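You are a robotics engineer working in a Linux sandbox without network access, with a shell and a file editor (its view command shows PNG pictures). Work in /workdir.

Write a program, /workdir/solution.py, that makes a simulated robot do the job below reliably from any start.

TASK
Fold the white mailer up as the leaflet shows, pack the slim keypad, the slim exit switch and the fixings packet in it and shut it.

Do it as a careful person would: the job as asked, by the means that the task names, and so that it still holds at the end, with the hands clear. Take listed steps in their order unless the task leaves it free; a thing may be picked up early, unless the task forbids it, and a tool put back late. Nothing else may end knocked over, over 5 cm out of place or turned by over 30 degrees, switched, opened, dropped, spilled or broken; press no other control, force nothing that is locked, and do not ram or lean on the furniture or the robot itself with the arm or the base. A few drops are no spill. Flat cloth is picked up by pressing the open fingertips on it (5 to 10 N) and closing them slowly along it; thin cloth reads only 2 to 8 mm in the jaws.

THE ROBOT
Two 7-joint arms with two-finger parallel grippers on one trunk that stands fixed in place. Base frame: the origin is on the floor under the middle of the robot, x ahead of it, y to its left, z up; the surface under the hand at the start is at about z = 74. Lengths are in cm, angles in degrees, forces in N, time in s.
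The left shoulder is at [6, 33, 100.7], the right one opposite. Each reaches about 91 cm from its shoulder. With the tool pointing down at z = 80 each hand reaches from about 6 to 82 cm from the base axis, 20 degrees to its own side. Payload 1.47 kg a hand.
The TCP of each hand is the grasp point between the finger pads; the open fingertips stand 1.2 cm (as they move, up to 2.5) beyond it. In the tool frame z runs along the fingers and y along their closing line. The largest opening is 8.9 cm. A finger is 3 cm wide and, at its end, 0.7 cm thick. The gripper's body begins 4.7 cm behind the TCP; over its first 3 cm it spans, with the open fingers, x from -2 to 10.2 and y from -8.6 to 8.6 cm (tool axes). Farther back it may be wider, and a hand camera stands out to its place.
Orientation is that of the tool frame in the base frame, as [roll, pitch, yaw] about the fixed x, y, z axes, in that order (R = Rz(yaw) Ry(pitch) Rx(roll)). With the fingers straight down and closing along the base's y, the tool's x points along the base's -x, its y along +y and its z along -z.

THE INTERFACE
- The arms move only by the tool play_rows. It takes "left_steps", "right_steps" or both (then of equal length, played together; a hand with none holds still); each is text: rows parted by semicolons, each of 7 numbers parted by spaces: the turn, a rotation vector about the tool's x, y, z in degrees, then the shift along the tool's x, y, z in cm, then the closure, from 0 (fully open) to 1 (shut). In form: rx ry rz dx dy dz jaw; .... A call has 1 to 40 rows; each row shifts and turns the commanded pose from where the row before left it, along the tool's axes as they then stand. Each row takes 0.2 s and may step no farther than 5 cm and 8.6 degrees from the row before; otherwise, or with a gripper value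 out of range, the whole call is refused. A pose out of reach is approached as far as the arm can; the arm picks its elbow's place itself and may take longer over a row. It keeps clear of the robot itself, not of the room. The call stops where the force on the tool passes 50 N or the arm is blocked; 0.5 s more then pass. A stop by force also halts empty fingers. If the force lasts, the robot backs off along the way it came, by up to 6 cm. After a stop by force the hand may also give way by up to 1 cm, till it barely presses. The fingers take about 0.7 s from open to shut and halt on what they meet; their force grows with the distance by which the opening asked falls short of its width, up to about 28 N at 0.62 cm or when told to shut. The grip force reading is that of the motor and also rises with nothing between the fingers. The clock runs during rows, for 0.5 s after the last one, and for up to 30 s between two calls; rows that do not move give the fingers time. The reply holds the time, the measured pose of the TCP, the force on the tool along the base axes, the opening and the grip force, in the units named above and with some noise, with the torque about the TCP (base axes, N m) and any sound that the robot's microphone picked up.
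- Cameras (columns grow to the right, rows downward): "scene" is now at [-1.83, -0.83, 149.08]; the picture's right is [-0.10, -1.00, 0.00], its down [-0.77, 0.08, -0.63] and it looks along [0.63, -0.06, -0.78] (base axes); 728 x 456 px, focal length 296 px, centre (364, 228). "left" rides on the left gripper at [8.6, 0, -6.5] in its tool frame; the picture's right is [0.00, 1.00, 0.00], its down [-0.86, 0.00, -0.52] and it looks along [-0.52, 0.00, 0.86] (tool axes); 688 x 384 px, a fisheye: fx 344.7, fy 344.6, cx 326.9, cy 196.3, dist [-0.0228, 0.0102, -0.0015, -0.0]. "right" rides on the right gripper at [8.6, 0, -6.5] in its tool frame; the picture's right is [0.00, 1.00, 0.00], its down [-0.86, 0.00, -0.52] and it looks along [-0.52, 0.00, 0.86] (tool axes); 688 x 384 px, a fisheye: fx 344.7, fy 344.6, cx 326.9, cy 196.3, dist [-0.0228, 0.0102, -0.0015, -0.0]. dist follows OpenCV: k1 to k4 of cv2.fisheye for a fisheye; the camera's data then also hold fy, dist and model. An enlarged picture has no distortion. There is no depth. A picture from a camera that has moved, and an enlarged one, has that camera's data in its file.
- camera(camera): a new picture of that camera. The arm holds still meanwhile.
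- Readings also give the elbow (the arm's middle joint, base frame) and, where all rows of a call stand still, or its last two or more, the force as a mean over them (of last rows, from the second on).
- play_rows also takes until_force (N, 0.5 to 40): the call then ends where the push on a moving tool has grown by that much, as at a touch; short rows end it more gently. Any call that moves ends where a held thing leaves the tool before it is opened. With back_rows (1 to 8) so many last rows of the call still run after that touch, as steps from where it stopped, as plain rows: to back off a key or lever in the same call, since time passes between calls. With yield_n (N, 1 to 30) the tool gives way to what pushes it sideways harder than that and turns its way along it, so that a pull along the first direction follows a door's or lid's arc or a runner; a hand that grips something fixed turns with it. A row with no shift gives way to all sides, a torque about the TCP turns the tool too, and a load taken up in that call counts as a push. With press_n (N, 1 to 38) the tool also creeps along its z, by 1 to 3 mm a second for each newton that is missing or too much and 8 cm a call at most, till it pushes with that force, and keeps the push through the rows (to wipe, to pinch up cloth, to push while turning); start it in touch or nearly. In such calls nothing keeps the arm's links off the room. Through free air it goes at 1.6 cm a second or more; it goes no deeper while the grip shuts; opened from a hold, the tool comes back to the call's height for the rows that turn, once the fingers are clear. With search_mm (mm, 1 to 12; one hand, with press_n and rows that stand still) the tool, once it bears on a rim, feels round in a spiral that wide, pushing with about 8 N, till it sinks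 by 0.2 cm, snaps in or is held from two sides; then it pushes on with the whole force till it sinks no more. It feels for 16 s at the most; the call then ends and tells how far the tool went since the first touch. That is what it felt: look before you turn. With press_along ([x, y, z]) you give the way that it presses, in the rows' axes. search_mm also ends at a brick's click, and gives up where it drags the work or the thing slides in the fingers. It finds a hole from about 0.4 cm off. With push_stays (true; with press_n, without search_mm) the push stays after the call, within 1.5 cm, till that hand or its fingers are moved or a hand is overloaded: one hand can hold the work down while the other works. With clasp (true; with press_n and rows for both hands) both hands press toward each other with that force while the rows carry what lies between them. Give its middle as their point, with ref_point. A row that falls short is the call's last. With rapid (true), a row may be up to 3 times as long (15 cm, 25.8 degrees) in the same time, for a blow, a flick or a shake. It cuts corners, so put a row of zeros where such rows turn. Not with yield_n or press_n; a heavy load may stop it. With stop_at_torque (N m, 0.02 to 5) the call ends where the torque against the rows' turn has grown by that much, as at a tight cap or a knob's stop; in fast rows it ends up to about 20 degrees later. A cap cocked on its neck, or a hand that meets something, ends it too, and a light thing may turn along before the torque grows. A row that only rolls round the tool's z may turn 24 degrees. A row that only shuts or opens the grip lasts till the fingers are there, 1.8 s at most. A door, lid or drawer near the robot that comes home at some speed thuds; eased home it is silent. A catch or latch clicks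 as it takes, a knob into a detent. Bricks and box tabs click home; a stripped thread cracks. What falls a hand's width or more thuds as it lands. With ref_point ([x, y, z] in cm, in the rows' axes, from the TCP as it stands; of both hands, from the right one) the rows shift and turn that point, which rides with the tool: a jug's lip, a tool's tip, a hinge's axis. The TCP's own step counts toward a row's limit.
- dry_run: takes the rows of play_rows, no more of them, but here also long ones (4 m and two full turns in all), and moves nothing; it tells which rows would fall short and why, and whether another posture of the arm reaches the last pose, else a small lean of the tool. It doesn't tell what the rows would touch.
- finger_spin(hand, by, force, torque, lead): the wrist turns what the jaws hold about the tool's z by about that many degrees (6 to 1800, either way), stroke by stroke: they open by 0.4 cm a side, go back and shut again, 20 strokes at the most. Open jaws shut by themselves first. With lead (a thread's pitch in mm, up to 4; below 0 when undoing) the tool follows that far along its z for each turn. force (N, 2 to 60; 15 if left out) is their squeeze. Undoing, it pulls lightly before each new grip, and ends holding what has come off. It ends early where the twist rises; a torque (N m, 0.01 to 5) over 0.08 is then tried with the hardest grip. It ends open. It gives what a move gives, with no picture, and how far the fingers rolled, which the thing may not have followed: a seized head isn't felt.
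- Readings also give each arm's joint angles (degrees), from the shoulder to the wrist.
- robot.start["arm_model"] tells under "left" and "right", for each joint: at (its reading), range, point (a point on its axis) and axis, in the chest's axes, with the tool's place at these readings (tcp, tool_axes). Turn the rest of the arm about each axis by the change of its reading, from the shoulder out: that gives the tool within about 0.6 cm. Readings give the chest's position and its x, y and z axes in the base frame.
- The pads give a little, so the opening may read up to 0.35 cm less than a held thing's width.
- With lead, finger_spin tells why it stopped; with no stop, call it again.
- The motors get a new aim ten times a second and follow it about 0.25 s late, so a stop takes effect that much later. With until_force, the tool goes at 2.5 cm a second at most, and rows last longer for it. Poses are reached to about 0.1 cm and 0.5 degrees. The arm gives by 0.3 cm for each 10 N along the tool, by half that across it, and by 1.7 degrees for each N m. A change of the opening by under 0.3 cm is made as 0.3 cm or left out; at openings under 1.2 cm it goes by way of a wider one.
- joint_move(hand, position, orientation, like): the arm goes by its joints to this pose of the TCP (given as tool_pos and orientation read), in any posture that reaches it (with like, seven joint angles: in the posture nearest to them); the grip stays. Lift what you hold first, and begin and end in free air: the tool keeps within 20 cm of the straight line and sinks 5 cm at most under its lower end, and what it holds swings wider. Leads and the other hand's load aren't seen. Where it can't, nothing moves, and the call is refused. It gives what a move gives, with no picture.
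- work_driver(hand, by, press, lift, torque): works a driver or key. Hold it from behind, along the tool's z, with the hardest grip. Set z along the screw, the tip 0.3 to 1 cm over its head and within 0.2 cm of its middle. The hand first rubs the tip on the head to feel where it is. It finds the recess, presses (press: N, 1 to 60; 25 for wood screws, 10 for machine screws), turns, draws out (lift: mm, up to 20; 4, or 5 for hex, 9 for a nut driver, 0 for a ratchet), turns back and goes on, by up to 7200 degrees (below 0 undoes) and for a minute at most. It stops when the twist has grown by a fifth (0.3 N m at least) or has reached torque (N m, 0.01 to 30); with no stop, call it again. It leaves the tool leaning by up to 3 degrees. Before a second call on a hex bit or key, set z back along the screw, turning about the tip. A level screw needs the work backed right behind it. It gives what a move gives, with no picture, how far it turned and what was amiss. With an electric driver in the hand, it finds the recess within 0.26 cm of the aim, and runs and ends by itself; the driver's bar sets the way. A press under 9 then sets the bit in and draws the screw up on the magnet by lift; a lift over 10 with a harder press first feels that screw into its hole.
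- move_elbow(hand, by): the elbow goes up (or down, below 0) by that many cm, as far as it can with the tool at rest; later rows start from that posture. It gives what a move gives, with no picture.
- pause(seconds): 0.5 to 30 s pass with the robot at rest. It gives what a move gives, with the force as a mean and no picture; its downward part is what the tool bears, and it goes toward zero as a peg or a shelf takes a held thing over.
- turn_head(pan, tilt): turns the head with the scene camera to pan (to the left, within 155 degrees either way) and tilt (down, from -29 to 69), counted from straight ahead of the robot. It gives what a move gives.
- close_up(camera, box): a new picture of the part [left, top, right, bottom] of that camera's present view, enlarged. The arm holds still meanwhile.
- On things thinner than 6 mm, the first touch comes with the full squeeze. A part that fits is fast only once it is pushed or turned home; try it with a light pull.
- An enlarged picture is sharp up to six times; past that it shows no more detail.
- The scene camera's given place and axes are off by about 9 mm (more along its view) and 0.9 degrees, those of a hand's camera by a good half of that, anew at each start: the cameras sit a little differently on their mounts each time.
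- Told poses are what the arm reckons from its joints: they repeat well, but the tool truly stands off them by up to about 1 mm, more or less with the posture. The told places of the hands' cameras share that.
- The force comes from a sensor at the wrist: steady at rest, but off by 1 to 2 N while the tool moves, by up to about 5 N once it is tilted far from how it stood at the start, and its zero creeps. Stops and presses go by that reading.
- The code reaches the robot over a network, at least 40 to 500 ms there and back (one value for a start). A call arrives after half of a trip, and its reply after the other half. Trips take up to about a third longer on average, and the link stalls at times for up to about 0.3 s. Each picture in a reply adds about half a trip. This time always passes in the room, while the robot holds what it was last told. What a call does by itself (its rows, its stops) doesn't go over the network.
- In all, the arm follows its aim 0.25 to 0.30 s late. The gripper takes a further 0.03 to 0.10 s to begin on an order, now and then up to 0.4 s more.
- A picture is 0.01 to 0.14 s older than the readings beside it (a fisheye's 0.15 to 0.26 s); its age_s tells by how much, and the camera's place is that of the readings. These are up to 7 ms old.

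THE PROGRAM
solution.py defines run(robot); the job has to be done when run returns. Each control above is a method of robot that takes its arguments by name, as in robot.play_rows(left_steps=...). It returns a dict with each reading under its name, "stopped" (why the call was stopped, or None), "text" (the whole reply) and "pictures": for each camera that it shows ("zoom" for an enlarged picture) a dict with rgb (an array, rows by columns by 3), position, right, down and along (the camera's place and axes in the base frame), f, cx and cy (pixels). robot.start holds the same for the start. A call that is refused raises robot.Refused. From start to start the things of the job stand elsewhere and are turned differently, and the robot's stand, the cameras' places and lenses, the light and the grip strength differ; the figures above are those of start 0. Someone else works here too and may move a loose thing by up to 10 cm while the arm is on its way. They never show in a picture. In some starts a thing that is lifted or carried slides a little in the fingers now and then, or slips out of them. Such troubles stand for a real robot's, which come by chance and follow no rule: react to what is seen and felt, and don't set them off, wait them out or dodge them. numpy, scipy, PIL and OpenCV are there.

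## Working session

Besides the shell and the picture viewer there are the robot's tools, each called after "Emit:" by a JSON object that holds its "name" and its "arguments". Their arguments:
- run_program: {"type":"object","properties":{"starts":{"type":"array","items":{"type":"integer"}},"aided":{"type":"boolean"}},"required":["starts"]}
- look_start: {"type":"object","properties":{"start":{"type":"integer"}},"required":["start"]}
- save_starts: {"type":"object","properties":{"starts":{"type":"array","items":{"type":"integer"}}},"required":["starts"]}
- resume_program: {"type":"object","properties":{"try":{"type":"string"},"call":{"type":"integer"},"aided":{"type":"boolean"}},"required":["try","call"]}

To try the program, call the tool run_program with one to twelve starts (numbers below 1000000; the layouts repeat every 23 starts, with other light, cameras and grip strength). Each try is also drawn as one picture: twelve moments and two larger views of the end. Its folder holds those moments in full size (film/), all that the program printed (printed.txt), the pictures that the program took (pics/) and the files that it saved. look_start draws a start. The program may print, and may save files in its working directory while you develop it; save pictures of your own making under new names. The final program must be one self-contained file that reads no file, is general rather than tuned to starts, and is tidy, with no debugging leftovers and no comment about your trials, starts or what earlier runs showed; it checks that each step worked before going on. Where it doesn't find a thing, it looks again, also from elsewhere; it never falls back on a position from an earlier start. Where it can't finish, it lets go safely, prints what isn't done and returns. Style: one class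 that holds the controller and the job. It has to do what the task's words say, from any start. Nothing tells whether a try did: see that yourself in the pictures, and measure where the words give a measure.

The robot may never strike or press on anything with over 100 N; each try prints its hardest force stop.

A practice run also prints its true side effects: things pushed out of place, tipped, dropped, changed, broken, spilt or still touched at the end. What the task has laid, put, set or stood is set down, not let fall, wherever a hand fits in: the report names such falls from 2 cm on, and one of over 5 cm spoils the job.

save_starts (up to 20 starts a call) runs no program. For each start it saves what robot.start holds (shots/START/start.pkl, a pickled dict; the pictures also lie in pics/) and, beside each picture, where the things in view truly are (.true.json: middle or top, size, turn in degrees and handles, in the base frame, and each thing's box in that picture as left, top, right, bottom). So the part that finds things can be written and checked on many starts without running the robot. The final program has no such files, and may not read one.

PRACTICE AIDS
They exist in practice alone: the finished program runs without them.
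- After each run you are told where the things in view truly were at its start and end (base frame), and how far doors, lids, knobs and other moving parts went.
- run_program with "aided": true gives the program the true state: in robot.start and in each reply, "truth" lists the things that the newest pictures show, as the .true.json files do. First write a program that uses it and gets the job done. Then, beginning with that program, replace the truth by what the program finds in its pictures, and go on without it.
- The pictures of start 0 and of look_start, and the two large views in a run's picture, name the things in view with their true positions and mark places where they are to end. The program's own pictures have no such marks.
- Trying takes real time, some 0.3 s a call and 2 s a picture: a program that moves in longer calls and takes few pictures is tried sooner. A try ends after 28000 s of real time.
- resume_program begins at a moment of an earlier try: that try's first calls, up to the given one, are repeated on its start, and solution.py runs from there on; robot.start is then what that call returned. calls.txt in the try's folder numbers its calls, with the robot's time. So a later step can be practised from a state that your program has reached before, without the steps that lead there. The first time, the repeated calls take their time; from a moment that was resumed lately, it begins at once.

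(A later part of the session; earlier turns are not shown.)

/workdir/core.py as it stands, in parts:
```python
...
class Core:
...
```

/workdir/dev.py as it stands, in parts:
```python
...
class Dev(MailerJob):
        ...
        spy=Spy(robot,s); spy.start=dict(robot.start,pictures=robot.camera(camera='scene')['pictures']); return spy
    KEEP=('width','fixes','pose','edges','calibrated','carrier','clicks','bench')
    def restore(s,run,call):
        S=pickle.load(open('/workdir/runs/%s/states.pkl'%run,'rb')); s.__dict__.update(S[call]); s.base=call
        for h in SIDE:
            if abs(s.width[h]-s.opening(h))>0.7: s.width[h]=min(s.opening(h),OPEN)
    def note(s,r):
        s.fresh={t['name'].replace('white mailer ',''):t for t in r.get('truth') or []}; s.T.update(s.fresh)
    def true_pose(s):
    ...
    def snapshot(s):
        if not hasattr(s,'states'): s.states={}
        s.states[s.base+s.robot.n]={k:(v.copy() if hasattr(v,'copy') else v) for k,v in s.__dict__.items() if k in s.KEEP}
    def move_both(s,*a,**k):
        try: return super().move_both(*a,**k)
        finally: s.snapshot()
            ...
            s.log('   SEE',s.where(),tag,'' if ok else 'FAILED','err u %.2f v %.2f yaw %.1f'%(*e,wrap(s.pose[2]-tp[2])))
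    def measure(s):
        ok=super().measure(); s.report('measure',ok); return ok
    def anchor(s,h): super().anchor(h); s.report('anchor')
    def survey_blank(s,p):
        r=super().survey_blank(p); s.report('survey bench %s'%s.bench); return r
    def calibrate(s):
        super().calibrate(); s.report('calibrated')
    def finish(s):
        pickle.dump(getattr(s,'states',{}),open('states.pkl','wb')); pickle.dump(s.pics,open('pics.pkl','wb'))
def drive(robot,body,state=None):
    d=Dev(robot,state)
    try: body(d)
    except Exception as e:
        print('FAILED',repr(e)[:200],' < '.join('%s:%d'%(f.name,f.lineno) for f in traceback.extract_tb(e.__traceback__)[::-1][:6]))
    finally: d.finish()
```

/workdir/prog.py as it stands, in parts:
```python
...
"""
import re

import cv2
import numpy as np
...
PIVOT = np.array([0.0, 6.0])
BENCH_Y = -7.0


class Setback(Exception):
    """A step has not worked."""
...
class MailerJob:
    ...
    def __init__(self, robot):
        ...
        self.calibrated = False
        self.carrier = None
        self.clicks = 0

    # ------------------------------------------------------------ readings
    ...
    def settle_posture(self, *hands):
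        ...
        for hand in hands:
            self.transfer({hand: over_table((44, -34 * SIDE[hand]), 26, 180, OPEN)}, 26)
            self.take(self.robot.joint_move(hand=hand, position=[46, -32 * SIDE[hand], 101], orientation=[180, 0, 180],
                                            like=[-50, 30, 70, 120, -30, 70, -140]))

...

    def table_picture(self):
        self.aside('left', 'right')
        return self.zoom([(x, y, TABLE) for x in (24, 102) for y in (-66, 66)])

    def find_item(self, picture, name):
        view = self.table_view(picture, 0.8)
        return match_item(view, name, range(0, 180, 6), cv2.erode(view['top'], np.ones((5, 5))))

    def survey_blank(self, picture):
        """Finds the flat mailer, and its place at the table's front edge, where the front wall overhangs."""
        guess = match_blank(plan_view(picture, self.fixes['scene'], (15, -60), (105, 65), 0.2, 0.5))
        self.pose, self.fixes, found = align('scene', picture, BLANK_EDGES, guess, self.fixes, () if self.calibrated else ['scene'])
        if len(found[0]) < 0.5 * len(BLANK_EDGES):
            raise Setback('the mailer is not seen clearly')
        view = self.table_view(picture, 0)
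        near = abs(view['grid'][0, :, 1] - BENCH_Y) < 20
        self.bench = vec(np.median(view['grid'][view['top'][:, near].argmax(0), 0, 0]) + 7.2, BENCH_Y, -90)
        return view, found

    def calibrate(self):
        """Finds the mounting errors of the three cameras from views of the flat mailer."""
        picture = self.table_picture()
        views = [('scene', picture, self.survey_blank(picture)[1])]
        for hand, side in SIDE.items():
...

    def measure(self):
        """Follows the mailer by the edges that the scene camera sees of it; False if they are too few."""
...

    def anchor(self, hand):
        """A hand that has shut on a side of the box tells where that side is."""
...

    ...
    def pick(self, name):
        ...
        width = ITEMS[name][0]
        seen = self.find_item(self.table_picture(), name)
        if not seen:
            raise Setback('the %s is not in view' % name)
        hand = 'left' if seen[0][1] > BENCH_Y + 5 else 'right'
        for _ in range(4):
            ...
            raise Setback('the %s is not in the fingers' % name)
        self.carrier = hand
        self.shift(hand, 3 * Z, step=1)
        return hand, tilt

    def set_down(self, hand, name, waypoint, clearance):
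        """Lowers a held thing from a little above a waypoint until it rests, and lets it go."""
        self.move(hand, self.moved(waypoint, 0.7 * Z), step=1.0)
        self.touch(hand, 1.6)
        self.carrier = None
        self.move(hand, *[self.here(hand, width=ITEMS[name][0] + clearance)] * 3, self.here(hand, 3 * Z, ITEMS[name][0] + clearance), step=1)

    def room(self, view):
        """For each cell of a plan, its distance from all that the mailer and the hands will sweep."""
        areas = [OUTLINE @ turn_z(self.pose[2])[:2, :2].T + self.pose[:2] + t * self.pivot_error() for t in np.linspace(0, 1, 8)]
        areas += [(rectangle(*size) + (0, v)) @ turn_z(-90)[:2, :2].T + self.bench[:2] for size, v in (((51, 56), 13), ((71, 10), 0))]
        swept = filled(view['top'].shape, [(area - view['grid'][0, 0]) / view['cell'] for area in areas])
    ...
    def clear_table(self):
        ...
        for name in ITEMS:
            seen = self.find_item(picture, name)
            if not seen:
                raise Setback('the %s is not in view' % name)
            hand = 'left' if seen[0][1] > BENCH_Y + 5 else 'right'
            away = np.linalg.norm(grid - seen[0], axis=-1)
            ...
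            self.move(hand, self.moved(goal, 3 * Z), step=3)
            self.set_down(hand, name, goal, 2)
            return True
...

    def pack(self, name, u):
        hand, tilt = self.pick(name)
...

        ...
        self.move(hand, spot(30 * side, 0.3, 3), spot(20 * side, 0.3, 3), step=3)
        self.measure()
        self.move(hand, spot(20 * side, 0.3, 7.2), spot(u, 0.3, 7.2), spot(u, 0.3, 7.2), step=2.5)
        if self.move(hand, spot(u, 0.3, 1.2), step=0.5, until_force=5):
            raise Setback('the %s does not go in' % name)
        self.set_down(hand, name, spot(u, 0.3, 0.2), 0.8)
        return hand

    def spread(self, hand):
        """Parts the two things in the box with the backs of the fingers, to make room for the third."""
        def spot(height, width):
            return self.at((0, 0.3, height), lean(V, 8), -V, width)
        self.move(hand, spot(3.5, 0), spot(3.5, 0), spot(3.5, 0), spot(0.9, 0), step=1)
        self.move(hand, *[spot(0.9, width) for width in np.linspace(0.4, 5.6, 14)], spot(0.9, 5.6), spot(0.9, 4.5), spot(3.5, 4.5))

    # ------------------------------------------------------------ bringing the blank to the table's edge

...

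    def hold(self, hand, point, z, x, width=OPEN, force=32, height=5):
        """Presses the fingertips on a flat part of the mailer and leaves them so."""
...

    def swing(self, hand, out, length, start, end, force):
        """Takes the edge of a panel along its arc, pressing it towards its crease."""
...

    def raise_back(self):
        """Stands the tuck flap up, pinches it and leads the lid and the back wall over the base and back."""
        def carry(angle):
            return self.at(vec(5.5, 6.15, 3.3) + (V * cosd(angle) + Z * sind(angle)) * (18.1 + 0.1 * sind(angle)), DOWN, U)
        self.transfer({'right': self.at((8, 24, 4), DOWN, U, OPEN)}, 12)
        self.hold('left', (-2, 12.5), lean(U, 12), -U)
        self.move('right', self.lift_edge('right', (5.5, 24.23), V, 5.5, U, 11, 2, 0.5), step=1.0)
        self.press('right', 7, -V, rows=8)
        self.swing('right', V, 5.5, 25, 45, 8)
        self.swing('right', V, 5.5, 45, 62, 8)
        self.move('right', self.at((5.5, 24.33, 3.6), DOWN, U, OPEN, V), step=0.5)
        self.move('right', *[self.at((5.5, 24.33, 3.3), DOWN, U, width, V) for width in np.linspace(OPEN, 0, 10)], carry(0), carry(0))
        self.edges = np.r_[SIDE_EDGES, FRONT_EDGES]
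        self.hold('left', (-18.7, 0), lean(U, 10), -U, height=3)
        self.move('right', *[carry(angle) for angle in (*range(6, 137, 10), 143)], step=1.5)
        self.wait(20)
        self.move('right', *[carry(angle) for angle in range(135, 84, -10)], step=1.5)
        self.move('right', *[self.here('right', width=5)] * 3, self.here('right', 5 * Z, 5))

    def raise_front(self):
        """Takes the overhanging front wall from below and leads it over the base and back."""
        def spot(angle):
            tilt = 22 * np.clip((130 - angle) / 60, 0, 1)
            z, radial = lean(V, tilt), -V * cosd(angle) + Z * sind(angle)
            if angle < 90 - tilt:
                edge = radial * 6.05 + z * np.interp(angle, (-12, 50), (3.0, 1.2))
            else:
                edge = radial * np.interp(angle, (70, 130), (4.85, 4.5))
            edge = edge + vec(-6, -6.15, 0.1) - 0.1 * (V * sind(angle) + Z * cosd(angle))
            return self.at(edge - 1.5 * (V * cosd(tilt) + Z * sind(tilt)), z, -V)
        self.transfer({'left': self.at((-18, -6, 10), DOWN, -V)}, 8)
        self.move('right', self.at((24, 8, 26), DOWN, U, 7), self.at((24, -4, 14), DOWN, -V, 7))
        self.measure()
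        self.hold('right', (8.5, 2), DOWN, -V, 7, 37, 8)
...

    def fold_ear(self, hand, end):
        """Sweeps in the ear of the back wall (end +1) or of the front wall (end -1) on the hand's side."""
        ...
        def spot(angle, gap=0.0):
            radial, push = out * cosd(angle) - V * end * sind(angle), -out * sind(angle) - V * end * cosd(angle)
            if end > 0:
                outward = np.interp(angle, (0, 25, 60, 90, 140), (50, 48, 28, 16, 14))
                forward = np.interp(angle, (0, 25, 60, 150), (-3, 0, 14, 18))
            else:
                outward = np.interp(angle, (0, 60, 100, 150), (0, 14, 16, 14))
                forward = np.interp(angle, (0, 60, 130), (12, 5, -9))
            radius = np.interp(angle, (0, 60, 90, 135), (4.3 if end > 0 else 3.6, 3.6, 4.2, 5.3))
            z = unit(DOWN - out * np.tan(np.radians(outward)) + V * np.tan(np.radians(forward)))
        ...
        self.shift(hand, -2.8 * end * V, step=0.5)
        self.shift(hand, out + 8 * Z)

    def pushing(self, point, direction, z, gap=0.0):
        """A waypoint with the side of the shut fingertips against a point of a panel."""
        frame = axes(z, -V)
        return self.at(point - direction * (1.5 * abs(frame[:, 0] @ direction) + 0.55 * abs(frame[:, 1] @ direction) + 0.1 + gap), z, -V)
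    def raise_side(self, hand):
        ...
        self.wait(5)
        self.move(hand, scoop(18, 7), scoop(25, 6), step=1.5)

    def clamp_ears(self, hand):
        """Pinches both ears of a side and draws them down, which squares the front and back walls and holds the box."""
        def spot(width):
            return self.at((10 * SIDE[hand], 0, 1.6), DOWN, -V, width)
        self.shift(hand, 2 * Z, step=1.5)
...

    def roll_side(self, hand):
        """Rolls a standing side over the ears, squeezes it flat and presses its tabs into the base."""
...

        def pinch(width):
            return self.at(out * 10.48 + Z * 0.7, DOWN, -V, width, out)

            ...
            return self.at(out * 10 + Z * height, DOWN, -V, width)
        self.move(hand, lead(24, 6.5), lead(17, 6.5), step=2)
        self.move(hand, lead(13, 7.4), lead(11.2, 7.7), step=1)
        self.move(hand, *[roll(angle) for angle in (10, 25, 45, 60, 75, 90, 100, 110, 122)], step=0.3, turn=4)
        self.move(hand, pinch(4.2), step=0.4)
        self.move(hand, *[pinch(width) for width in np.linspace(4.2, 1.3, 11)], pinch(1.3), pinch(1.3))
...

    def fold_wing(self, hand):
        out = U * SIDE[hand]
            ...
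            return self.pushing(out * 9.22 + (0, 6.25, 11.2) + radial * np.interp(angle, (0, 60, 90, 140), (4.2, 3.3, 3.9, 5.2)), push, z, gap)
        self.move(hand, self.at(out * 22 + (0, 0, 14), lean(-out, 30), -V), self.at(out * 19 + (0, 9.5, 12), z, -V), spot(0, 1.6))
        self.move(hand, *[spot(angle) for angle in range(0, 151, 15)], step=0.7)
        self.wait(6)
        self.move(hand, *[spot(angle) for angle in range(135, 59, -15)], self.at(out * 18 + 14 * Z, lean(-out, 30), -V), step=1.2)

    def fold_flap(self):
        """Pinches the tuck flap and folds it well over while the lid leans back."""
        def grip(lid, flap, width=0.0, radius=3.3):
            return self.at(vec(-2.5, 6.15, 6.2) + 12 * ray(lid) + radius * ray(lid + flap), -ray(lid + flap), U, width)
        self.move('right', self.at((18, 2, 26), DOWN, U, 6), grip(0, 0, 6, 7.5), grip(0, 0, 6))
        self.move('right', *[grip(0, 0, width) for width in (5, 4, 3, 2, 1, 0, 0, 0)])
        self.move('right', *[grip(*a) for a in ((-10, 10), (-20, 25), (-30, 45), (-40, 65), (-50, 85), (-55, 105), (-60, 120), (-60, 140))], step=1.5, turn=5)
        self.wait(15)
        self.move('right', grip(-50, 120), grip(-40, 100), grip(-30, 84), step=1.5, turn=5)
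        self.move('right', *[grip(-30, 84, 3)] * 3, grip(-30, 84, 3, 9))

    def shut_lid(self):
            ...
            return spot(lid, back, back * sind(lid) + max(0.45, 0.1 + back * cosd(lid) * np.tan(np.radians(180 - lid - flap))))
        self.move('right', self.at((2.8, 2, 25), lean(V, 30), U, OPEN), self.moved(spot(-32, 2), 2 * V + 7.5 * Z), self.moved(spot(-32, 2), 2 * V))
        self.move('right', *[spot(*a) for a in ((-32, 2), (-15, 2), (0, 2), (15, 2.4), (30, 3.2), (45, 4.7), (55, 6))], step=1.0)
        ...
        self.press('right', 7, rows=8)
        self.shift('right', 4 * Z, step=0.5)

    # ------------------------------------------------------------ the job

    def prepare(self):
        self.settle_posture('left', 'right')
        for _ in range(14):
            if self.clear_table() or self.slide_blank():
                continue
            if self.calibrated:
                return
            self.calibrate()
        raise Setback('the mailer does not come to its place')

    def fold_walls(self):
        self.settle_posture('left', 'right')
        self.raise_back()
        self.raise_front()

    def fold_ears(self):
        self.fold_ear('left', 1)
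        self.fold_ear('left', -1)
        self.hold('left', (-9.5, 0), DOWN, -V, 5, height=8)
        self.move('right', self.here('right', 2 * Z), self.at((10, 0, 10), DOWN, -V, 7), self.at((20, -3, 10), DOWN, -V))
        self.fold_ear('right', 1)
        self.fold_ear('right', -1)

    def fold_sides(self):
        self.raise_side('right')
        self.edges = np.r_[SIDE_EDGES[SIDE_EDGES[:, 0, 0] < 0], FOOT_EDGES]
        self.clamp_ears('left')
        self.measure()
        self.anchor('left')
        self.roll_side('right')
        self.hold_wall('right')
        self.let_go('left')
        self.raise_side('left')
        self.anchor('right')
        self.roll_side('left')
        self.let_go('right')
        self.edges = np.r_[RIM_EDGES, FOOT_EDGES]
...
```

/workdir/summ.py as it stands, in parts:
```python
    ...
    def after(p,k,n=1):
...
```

```bash
cd /workdir; python3 - <<'E'
s=open('prog.py').read()
def rep(a,b):
    global s
    assert s.count(a)==1,(s.count(a),a)
    s=s.replace(a,b)
def between(a,b,new):
    global s
    i=s.index(a); j=s.index(b,i) if b else len(s)
    s=s[:i]+new+s[j:]

rep('''BENCH_Y = -7.0
''','''BENCH_Y = -7.0
MARKS = {'keypad': ('dark', 12), 'exit switch': ('green', 2), 'fixings packet': ('orange', 5)}
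TRIES = 4
''')
rep('''        self.carrier = None
        self.clicks = 0
''','''        self.bench = None
        self.holder = None
        self.carrier = None
        self.origin = None
        self.clicks = 0
''')
between('    def table_picture(self):','    def survey_blank(','''    def table_picture(self):
        self.aside('left', 'right')
        return self.zoom([(x, y, TABLE) for x in (24, 102) for y in (-66, 66)])

    def mailer_picture(self):
        return self.zoom(placed([(u, v, 0) for u in (-26, 26) for v in (-14, 31)], self.pose))

    def find_item(self, picture, name):
        """A thing's place and direction from a picture of the table, or else from the hands' cameras."""
        view = self.table_view(picture, 0.8)
        seen = match_item(view, name, range(0, 180, 6), cv2.erode(view['top'], np.ones((5, 5))))
        for hand, x, y in [(hand, x, -y * SIDE[hand]) for hand in SIDE for x, y in ((48, 42), (58, 20))]:
            if seen:
                return seen
            self.transfer({hand: over_table((x, y), 28, 180, OPEN)}, 28)
            near = plan_view(self.hand_picture(hand), self.fixes[hand], (x - 16, y - 28), (x + 32, y + 28), 0.8, 0.35, last_row=235)
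            seen = match_item(near, name, range(0, 180, 6))
            self.aside(hand)
        if not seen:
            raise Setback('the %s is nowhere to be seen' % name)
        return seen

''')
between('    def measure(self):','    def anchor(','''    def wood_share(self, picture, points):
        return colours(picture, self.fixes['scene'], placed(points, self.pose).reshape(1, -1, 3))['wood'].mean()

    def measure(self):
        """Follows the mailer by those of its edges that the arms leave in view; gives the picture."""
        picture = self.mailer_picture()
        pose, _, (edges, *_) = align('scene', picture, self.edges, self.pose, self.fixes)
        point, run = edges[:, 0], edges[:, 2]
        grip = np.c_[run[:, 1], -run[:, 0], -np.sum(run[:, :2] * point[:, :2], 1) / 10]
        if np.linalg.eigvalsh(grip.T @ grip)[0] > 4:
            self.pose = pose
        if self.wood_share(picture, self.edges[:, 0] - 0.5 * self.edges[:, 1]) > 0.15:
            raise Setback('the mailer has moved')
        return picture

    def sees(self, edges):
        """Whether the mailer shows these edges where they belong."""
        picture = self.measure()
        return len(find_edges(picture, self.fixes['scene'], edges, self.pose, 0.35)[0]) > 0.4 * len(edges)

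    def is_packed(self, picture, name):
        colour, area = MARKS[name]
        inside = colours(picture, self.fixes['scene'], placed(lattice((-9, -3), (9, 6), 0.2, 1.9), self.pose))
        return inside[colour].sum() * 0.2 ** 2 > area

''')
rep('''        seen = self.find_item(self.table_picture(), name)
        if not seen:
            raise Setback('the %s is not in view' % name)
''','''        seen = self.find_item(self.table_picture(), name)
''')
rep('''            seen = self.find_item(picture, name)
            if not seen:
                raise Setback('the %s is not in view' % name)
''','''            seen = self.find_item(picture, name)
''')
rep('''        self.carrier = hand
''','''        self.carrier, self.origin = hand, (name, (point, frame, self.width[hand]))
''')
between('    def pack(self','    # ------------------------------------------------------------ bringing','''    def offset_in_hand(self, hand, name):
        """How far a thing held over the wood sits behind the fingers' middle, from where its front end is seen."""
        u, v, height = self.tip(hand)
        front = v - ITEMS[name][1] / 2
        strip = lattice((u - 1.2, front - 2), (u + 1.2, front + 2), 0.05, height - 0.45)
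        wood = colours(self.hand_picture(hand), self.fixes[hand], placed(strip, self.pose))['wood'].mean(0) > 0.8
        offset = 0.05 * np.cumsum(2 * wood - 1).argmax() - 2
        if abs(offset) > 1.7:
            raise Setback('the %s has slid in the fingers' % name)
        return offset

    def pack(self, name, u):
        """Sets a thing down in the box, lengthwise from front to back."""
        self.aside('left', 'right')
        if self.is_packed(self.measure(), name):
            return
        if u == 0:
            self.spread('right')
        hand, tilt = self.pick(name)
        side, width = SIDE[hand], self.width[hand]

        def spot(u, v, rise):
            return over_table(placed((u, v, 0), self.pose), self.grasp_height(name, *tilt) + rise, self.pose[2] - 90, width, *tilt)
        self.move(hand, spot(30 * side, 3, 3), spot(21 * side, 3, 3), step=3)
        self.measure()
        v = 0.3 - self.offset_in_hand(hand, name)
        self.move(hand, spot(21 * side, v, 3), spot(20 * side, v, 7.2), spot(u, v, 7.2), spot(u, v, 7.2), step=2.5)
        if not self.move(hand, spot(u, v, -0.7), step=0.4, until_force=3.5) or self.tip(hand)[2] > 3.2:
            raise Setback('the %s does not go in' % name)
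        self.let_go(hand, name, 0.7)
        self.aside(hand)
        if not self.is_packed(self.measure(), name):
            raise Setback('the %s is not in the box' % name)

    def spread(self, hand):
        """Parts the two things in the box with the backs of the fingers, to make room for the third."""
        def spot(height, width):
            return self.at((0, 0.3, height), lean(V, 8), -V, width)
        self.transfer({hand: spot(3.5, 0)}, 9)
        self.move(hand, spot(1.1, 0), step=0.4, until_force=4)
        height = self.tip(hand)[2] + 0.1
        self.move(hand, *[spot(height, width) for width in (*np.linspace(0.4, 6.3, 15), 6.3, 6.3, 6.3, 5)], spot(3.5, 5))

''')
rep('''        self.touch(hand, 1.6)
        self.carrier = None
        self.move(hand, *[self.here(hand, width=ITEMS[name][0] + clearance)] * 3, self.here(hand, 3 * Z, ITEMS[name][0] + clearance), step=1)
''','''        self.touch(hand, 1.6)
        self.let_go(hand, name, 2)

    def let_go(self, hand, name, clearance):
        self.carrier = None
        width = ITEMS[name][0] + clearance
        self.move(hand, *[self.here(hand, width=width)] * 3, self.here(hand, 3 * Z, width), step=1)
''')
rep('def set_down(self, hand, name, waypoint, clearance):','def set_down(self, hand, name, waypoint):')
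rep('self.set_down(hand, name, goal, 2)','self.set_down(hand, name, goal)')

between('    def hold(self','    def swing(','''    def hold_flat(self, hand, point, z, x, width=OPEN, force=32, height=5):
        """Presses the fingertips on a flat part of the mailer and leaves them so."""
        self.transfer({hand: self.at((*point, height), z, x, width)}, height)
        self.measure()
        self.transfer({hand: self.at((*point, 1.0), z, x, width)}, 0)
        self.touch(hand)
        self.press(hand, force, push_stays=True)

    def hold_base(self, hand):
        self.hold_flat(hand, (8.5 * SIDE[hand], 2), DOWN, -V, 7, 37, 8)

    def pinch(self, hand, v, height):
        """Shuts the fingers on what stands along the hand's side of the base; gives its thickness."""
        def spot(height, width):
            return self.at((10 * SIDE[hand], v, height), DOWN, -V, width)
        self.transfer({hand: spot(8.5, 4.5)}, 8.5)
        if self.move(hand, spot(4.5, 4.5), step=0.5, until_force=6):
            raise Setback('a side of the box is in the way')
        self.move(hand, spot(height, 4.5), spot(height, 3), spot(height, 1.5), *[spot(height, 0)] * 4, step=1.5)
        return self.opening(hand)

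    def hold_side(self, hand):
        """Pinches the ears or the finished wall of a side and draws them down, which squares the box and holds it."""
        if not 0.15 < self.pinch(hand, 0, 1.6) < 1.4:
            raise Setback('the %s side is not in the fingers' % hand)
        self.touch(hand, force=8)
        self.press(hand, 26, rows=10, push_stays=True)

    def hold_rim(self, hand):
        """Presses the box down by the top of a side wall, leaning out of the lid's way."""
        out = U * SIDE[hand]

        def spot(u, height):
            return self.at(out * u + (0, -1.8, height), lean(-out, 26), out, 6)
        self.move(hand, spot(24, 14))
        self.measure()
        self.move(hand, spot(13, 9.5), step=3)
        self.move(hand, spot(11.1, 6.8), step=1)
        self.touch(hand)
        if abs(self.tip(hand)[2] - 5.8) > 0.6:
            raise Setback('the hand has missed the rim')
        self.press(hand, 25, push_stays=True)

    def back_off(self, hand, distance=9):
        """Opens shut fingers and draws them back along their length."""
        width = max(self.width[hand], 4.5)
        point, frame = self.tool(hand)
        self.move(hand, *[(point + 0.4 * Z, frame, width)] * 3, (point + Z - distance * frame[:, 2], frame, width), step=2)

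''')
between('    def raise_back(self):','    def raise_front(','''    def raise_back(self):
        """Stands the tuck flap up, pinches it and leads the lid and the back wall over the base and back."""
        def carry(angle):
            return self.at(vec(5.5, 6.15, 3.3) + (V * cosd(angle) + Z * sind(angle)) * (18.1 + 0.1 * sind(angle)), DOWN, U)

        def check():
            if not 0.15 < self.opening('right') < 0.7:
                raise Setback('the tuck flap is not in the fingers')
        self.transfer({'right': self.at((8, 24, 4), DOWN, U, OPEN)}, 12)
        self.hold_flat('left', (-2, 12.5), lean(U, 12), -U)
        self.measure()
        self.move('right', self.lift_edge('right', (5.5, 24.23), V, 5.5, U, 11, 2, 0.5), step=1.0)
        self.press('right', 7, -V, rows=8)
        self.swing('right', V, 5.5, 25, 45, 8)
        self.swing('right', V, 5.5, 45, 62, 8)
        self.move('right', self.at((5.5, 24.33, 3.6), DOWN, U, OPEN, V), step=0.5)
        self.move('right', *[self.at((5.5, 24.33, 3.3), DOWN, U, width, V) for width in np.linspace(OPEN, 0, 10)], carry(0), carry(0))
        check()
        self.edges = np.r_[SIDE_EDGES, FRONT_EDGES]
        self.hold_flat('left', (-18.7, 0), lean(U, 10), -U, height=3)
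        self.measure()
        self.move('right', *[carry(angle) for angle in (*range(6, 137, 10), 143)], step=1.5)
        self.wait(20)
        check()
        self.move('right', *[carry(angle) for angle in range(135, 84, -10)], step=1.5)
        self.move('right', *[self.here('right', width=5)] * 3, self.here('right', 5 * Z, 5))
        self.transfer({'left': self.at((-18, -6, 10), DOWN, -V)}, 8)
        self.move('right', self.at((24, 8, 26), DOWN, U, 7), self.at((24, -4, 14), DOWN, -V, 7))

''')
between("        self.transfer({'left': self.at((-18, -6, 10), DOWN, -V)}, 8)\n        self.move('right', self.at((24, 8, 26), DOWN, U, 7), self.at((24, -4, 14), DOWN, -V, 7))\n        self.measure()",'    def fold_ear(','''        self.measure()
        self.move('left', self.at((-8, -15, 8), lean(V, 15), -V), self.moved(spot(-12), 5 * Z - 1.5 * V))
        self.edges = SIDE_EDGES
        self.move('left', self.moved(spot(-12), -1.5 * V), step=1.5)
        self.move('left', *[spot(angle) for angle in (-12, -4, 4, 12, 20, *range(30, 141, 10), 145)], step=0.6, turn=3)
        self.wait(20)
        self.move('left', *[spot(angle) for angle in range(130, 54, -15)], step=0.8, turn=4)
        self.move('left', self.here('left', (0, -1.5, 6)), self.at((-20, -3, 10), lean(U, 30), -V))
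        if not self.sees(FOOT_EDGES):
            raise Setback('the front wall does not stand')
        self.edges = np.r_[SIDE_EDGES, FOOT_EDGES]

''')
rep('''        self.measure()
        start = spot(0, 1.8)
        if end > 0:
            self.move(hand, self.at(out * 20 + (0, -3, 10), lean(-out, 30), -V), self.moved(start, out * 5 + (0, -3, 3)),
                      self.moved(start, out * 5 + 2 * Z), start)
''','''        if end > 0:
            self.move(hand, self.at(out * 20 + (0, -3, 10), lean(-out, 30), -V))
        self.measure()
        start = spot(0, 1.8)
        if end > 0:
            self.move(hand, self.moved(start, out * 5 + (0, -3, 3)), self.moved(start, out * 5 + 2 * Z), start)
''')
rep('''        self.shift(hand, out + 8 * Z)
''','''        self.shift(hand, out + 8 * Z)
        if not 0.15 < self.pinch(hand, 2.2 * end, 3.5) < 0.7:
            raise Setback('the ear has not stayed in')
        self.back_off(hand, 5)
''')
rep('''        self.measure()
        self.lift_edge(hand, out[:2] * 16.77, out, 6.3, -V, 8, 8, 3)
''','''        self.measure()
        self.edges = self.edges[self.edges[:, 0] @ out < 17]
        self.lift_edge(hand, out[:2] * 16.77, out, 6.3, -V, 8, 8, 3)
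''')
between("        self.move(hand, scoop(18, 7), scoop(25, 6), step=1.5)",'    def roll_side(','''        self.move(hand, scoop(18, 7), scoop(25, 6), step=1.5)
        self.shift(hand, 4 * out + 3 * V)
        if self.wood_share(self.measure(), lattice((19.5, -5), (22.5, -3), 0.4) * (SIDE[hand], 1, 1)) < 0.4:
            raise Setback('the side does not stand')

''')
rep('''        self.move(hand, lead(24, 6.5), lead(17, 6.5), step=2)
''','''        self.move(hand, lead(26, 6.5))
        self.measure()
        self.anchor(OTHER[hand])
        clicks = self.clicks
        self.move(hand, lead(17, 6.5), step=2)
''')
rep("        def pinch(width):\n            return self.at(out * 10.48","        def squeeze(width):\n            return self.at(out * 10.48")
between("        self.move(hand, pinch(4.2), step=0.4)",'    def fold_wing(','''        self.move(hand, squeeze(4.2), step=0.4)
        self.move(hand, *[squeeze(width) for width in np.linspace(4.2, 1.3, 11)], squeeze(1.3), squeeze(1.3))
        for again in range(3):
            if self.opening(hand) > 2.5:
                raise Setback('the side has not rolled in')
            self.move(hand, *[astride(0.6, 0.85)] * 6, *[astride(0.6, 0.3)] * 6)
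            self.move(hand, *[astride(0.6, 1.1)] * 6, *[astride(0.6, 1.5)] * 6, *[astride(1, 4)] * 3, astride(9, 4), astride(9, 0), astride(7.2, 0))
            self.touch(hand, force=4)
            self.press(hand, 12, rows=6)
            self.press(hand, 25 + 5 * again, rows=6)
            self.shift(hand, 3 * Z)
            if self.clicks > clicks or again == 2:
                break
            self.pinch(hand, 0, 0.7)
        self.move(hand, self.at(out * 24 + 14 * Z, DOWN, -V, 4))
        rim = RIM_EDGES[RIM_EDGES[:, 0] @ out > 0]
        if not self.sees(rim):
            raise Setback('the rolled side has sprung open')
        self.edges = np.r_[self.edges, rim]

''')
rep('''        self.move(hand, self.at(out * 22 + (0, 0, 14), lean(-out, 30), -V), self.at(out * 19 + (0, 9.5, 12), z, -V), spot(0, 1.6))
''','''        self.move(hand, self.at(out * 22 + (0, 0, 14), lean(-out, 30), -V))
        self.measure()
        self.move(hand, self.at(out * 19 + (0, 9.5, 12), z, -V), spot(0, 1.6))
''')
rep('''self.at(out * 18 + 14 * Z, lean(-out, 30), -V), step=1.2)
''','''self.at(out * 18 + 14 * Z, lean(-out, 30), -V), step=1.2)
        self.move(hand, self.at(out * 26 + (0, -3, 12), lean(-out, 30), -V))
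        if self.wood_share(self.measure(), [out * u + (0, 6.25, height) for u in np.arange(12, 13.9, 0.3) for height in np.arange(13, 16, 0.3)]) < 0.4:
            raise Setback('the wing has not stayed in')
''')
rep('''for width in (5, 4, 3, 2, 1, 0, 0, 0)])
''','''for width in (5, 4, 3, 2, 1, 0, 0, 0)])
''')
rep('''        self.wait(15)
''','''        self.wait(15)
        if not 0.15 < self.opening('right') < 0.7:
            raise Setback('the tuck flap is not in the fingers')
''')
rep('''        self.move('right', self.at((2.8, 2, 25), lean(V, 30), U, OPEN), self.moved(spot(-32, 2), 2 * V + 7.5 * Z)''','''        self.measure()
        self.move('right', self.at((2.8, 2, 25), lean(V, 30), U, OPEN), self.moved(spot(-32, 2), 2 * V + 7.5 * Z)''')
between("        self.shift('right', 4 * Z, step=0.5)\n",None,'''        self.shift('right', 4 * Z, step=0.5)
        self.move('right', self.at((2.8, -3, 12), DOWN, U))
        self.wait(3)
        self.touch('right', 6.5, 2)
        if self.tip('right')[2] > 7.1:
            raise Setback('the lid does not stay shut')
        self.shift('right', 6 * Z, step=1.5)

    # ------------------------------------------------------------ the job

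    def prepare(self):
        """Clears the way, slides the blank to the table's edge and calibrates the cameras on it."""
        for _ in range(16):
            if self.clear_table() or self.slide_blank():
                continue
            if self.calibrated:
                return self.settle_posture('left', 'right')
            self.calibrate()
        raise Setback('the mailer does not come to its place')

    def steps(self):
        """The job in its order: what is done, how the mailer is held meanwhile, and the action with its arguments."""
        return [('laying out the blank', None, self.prepare),
                ('raising the back wall', None, self.raise_back),
                ('raising the front wall', (self.hold_base, 'right'), self.raise_front),
                ('folding the left back ear', (self.hold_base, 'right'), self.fold_ear, 'left', 1),
                ('folding the left front ear', (self.hold_base, 'right'), self.fold_ear, 'left', -1),
                ('folding the right back ear', (self.hold_base, 'left'), self.fold_ear, 'right', 1),
                ('folding the right front ear', (self.hold_base, 'left'), self.fold_ear, 'right', -1),
                ('raising the right side', (self.hold_base, 'left'), self.raise_side, 'right'),
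                ('rolling the right side in', (self.hold_side, 'left'), self.roll_side, 'right'),
                ('raising the left side', (self.hold_side, 'right'), self.raise_side, 'left'),
                ('rolling the left side in', (self.hold_side, 'right'), self.roll_side, 'left'),
                ('packing the keypad', None, self.pack, 'keypad', -3.3),
                ('packing the exit switch', None, self.pack, 'exit switch', 3.3),
                ('packing the fixings packet', None, self.pack, 'fixings packet', 0),
                ('folding the left wing', (self.hold_rim, 'right'), self.fold_wing, 'left'),
                ('folding the right wing', (self.hold_rim, 'left'), self.fold_wing, 'right'),
                ('folding the tuck flap', (self.hold_rim, 'left'), self.fold_flap),
                ('shutting the lid', (self.hold_rim, 'left'), self.shut_lid),
                ('clearing the hands', None, self.aside, 'left', 'right')]

    def change_hold(self, hold):
        """Takes a new hold before giving up the old one, unless the same hand is needed."""
        old, self.holder = self.holder, hold
        if old == hold:
            return
        if old and not (hold and hold[1] != old[1]):
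            self.back_off(old[1])
            old = None
        if hold:
            hold[0](hold[1])
        if old:
            self.back_off(old[1])

    def put_back(self):
        name, waypoint = self.origin
        self.transfer({self.carrier: self.moved(waypoint, 3 * Z)}, 8)
        self.set_down(self.carrier, name, waypoint)

    def retreat(self):
        """Sets down what is carried and takes both hands away, each as far as it can go."""
        moves = [(self.put_back,)] if self.carrier else []
        moves += [(move, hand) for move in (self.back_off, self.rise, self.settle_posture, self.aside) for hand in ('right', 'left')]
        for move, *arguments in moves:
            try:
                move(*arguments)
            except (Setback, self.robot.Refused) as trouble:
                print('While drawing back: %s.' % trouble)
            self.carrier = self.holder = None

    def rise(self, hand):
        self.shift(hand, Z * max(0, 26 - self.tip(hand)[2]), step=2.5)

    def find_again(self, action):
        """Finds the mailer anew after a setback; a flat one is brought back to its place."""
        if not self.calibrated:
            self.take(self.robot.turn_head(pan=-self.now['head pan, tilt'][0] or 6, tilt=50))
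            self.scene = self.robot.camera(camera='scene')['pictures']['scene']
        elif self.edges is not BLANK_EDGES:
            self.pose = search(self.table_picture(), self.fixes['scene'], self.edges, self.pose)
            self.measure()
        elif action != self.prepare:
            self.prepare()

    def attempt(self, what, hold, action, *arguments):
        for again in range(TRIES):
            try:
                if again:
                    self.find_again(action)
                self.change_hold(hold)
                action(*arguments)
                return True
            except (Setback, self.robot.Refused) as trouble:
                print('Setback in %s: %s.' % (what, trouble))
                self.retreat()
        return False

    def run(self):
        steps = self.steps()
        self.settle_posture('left', 'right')
        while steps and self.attempt(*steps[0]):
            steps.pop(0)
        print('Not done: %s.' % ', '.join(step[0] for step in steps) if steps else 'The mailer is folded, packed and shut.')


def run(robot):
    MailerJob(robot).run()
''')
open('prog.py','w').write(s)
E
python3 -c "
import pickle;d=pickle.load(open('/workdir/shots/0/start.pkl','rb'));print([k for k in d]);print(d['head pan, tilt'] if 'head pan, tilt' in d else '')"; python3 -m pyflakes prog.py 2>&1 | head; grep -n "def hold_rim\|def clamp\|def hold_wall\|def let_go\|self.hold(" prog.py
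```

```text
['stopped', 'text', 'time_s', 'left_tool_pos', 'left_orientation', 'left_contact_force', 'left_moment', 'left_width', 'left_grasp_force', 'left_joint angles', 'left_elbow', 'right_tool_pos', 'right_orientation', 'right_contact_force', 'right_moment', 'right_width', 'right_grasp_force', 'right_joint angles', 'right_elbow', 'chest position', 'chest axes', 'head pan, tilt', 'pictures', 'arm_model']
[-5.7, 51.1]
python3.13: No module named pyflakes
596:    def let_go(self, hand, name, clearance):
732:    def hold_rim(self, hand):
```

```bash
cd /workdir; python3 - <<'E'
s=open('prog.py').read()
def rep(a,b):
    global s
    assert s.count(a)==1,(s.count(a),a)
    s=s.replace(a,b)
rep('''        name, waypoint = self.origin
        self.transfer(''','''        name, waypoint = self.origin
        side = SIDE[self.carrier]
        u, _, height = self.tip(self.carrier)
        if abs(u) < 20:
            self.move(self.carrier, self.here(self.carrier, (0, 0, 8.5 - height)), self.here(self.carrier, (20 * side - u, 0, 8.5 - height)), step=2)
        self.transfer(''')
rep('''            self.transfer({hand: over_table((44, -34 * SIDE[hand]), 26, 180, OPEN)}, 26)
''','''            with suppress(Setback):
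                self.transfer({hand: over_table((44, -34 * SIDE[hand]), 26, 180, OPEN)}, 26)
''')
rep('import re\n','import re\nfrom contextlib import suppress\n')
rep("pan=-self.now['head pan, tilt'][0] or 6, tilt=50","pan=6 if self.scene['along'][1] < 0 else -6, tilt=50")
rep("self.edges is not BLANK_EDGES","len(self.edges) < len(BLANK_EDGES)")
rep('TRIES = 4','TRIES = 5')
rep('np.arange(13, 16, 0.3)','np.arange(12, 15, 0.3)')
rep('''        self.move('right', self.at((2.8, -3, 12), DOWN, U))
        self.wait(3)
        self.touch('right', 6.5, 2)
        if self.tip('right')[2] > 7.1:
            raise Setback('the lid does not stay shut')
        self.shift('right', 6 * Z, step=1.5)
''','''        self.move('right', self.here('right', 13 * U), self.at((15, -4.5, 7.3), DOWN, U), step=2)
        self.wait(3)
        if self.move('right', self.at((4, -4.5, 7.3), DOWN, U), step=0.5, until_force=3):
            raise Setback('the lid stands ajar')
        self.shift('right', 6 * Z, step=1.5)
''')
open('prog.py','w').write(s)

s=open('dev.py').read()
rep("'clicks','bench')","'clicks','bench','origin')")
rep('''s.__dict__.update(S[call]); s.base=call
''','''s.__dict__.update(S[call]); s.base=call
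        if s.holder: s.holder=(getattr(s,s.holder[0]),s.holder[1])
''')
rep('''if k in s.KEEP}
''','''if k in s.KEEP}
        s.states[s.base+s.robot.n]['holder']=s.holder and (s.holder[0].__name__,s.holder[1])
''')
rep('''    def measure(s):
        ok=super().measure(); s.report('measure',ok); return ok
''','''    def measure(s):
        old=s.pose; ok=False
        try: r=super().measure(); ok=s.pose is not old; return r
        finally: s.report('measure',ok)
    def attempt(s,what,*a):
        s.snapshot(); s.log('STEP',what,'@',s.base+s.robot.n); return super().attempt(what,*a)
    def retreat(s): s.log('RETREAT',repr(sys.exc_info()[1])[:150]); super().retreat()
    def wood_share(s,p,pts):
        r=super().wood_share(p,pts)
        if r>0.02: s.log('   WOOD',s.where(),'%.2f'%r)
        return r
    def offset_in_hand(s,hand,name):
        t=[t for n,t in s.T.items() if n.endswith(name)]
        if t: s.log('   INHAND true',(vec(*t[0]['centre'])-placed((0,0,0),s.pose))@turn_z(s.pose[2])-s.tip(hand),'yaw',wrap(t[0]['yaw']-s.pose[2]),'tilt',t[0].get('tilt'))
        r=super().offset_in_hand(hand,name); s.log('   INHAND seen %.2f'%r); return r
    def start_at(s,name):
        steps=s.steps(); k=[i for i,x in enumerate(steps) if name in x[0]][0]; return steps[k:]
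''')
rep('''or []}; s.T.update(s.fresh)''','''or []}
        for n,t in s.fresh.items():
            if n in s.T and (n=='white mailer' or n.split()[0] in('slim','fixings')) and not (getattr(s,'carrier',None) and n.endswith(s.origin[0])):
                d=np.linalg.norm(vec(*t['centre'])-s.T[n]['centre'])
                if d>1.5: s.log('   JUMP',n,s.T[n]['centre'],'->',t['centre'],'yaw',t['yaw'],'tilt',t.get('tilt'))
        s.T.update(s.fresh)''')
s+='''def resume(robot,run,step,last=None):
    import re
    call=[int(l.split('@')[1]) for l in open('/workdir/runs/%s/log.txt'%run) if l.startswith('STEP') and step in l][0]
    def body(d):
        for st in d.start_at(step):
            if not d.attempt(*st): print('gave up',st[0]); return
            if last and last in st[0]: return
    drive(robot,body,(run,call))
'''
open('dev.py','w').write(s)
s=open('summ.py').read()
s=s.replace("if 'SEE' not in x]","if x[0].isdigit()]").replace("L[-1].split()[:3] if 'SEE' not in L[-1] else L[-2].split()[:3]","[l for l in L if l[0].isdigit()][-1].split()[:3]")
s=s.replace("after('raise_back/wait',['BW'],2)","' '.join(ang(l,'BW') for l in find('raise_back:')[-6:])")
s=s.replace("'STOP (?!.*held thing)|out of reach|thud'","'STOP (?!.*held thing)|out of reach|thud|RETREAT|JUMP'")
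s=s.replace("    p=open(d","    print('   wood',[l.split()[1].split('/')[0][-9:]+l.split()[2] for l in find('WOOD')],'inhand',[l.split('INHAND')[1].replace('true ','').replace('seen ','') for l in find('INHAND')])\n    p=open(d")
open('summ.py','w').write(s)
E
python3 -c "import dev"
```

```text
(no output)
```

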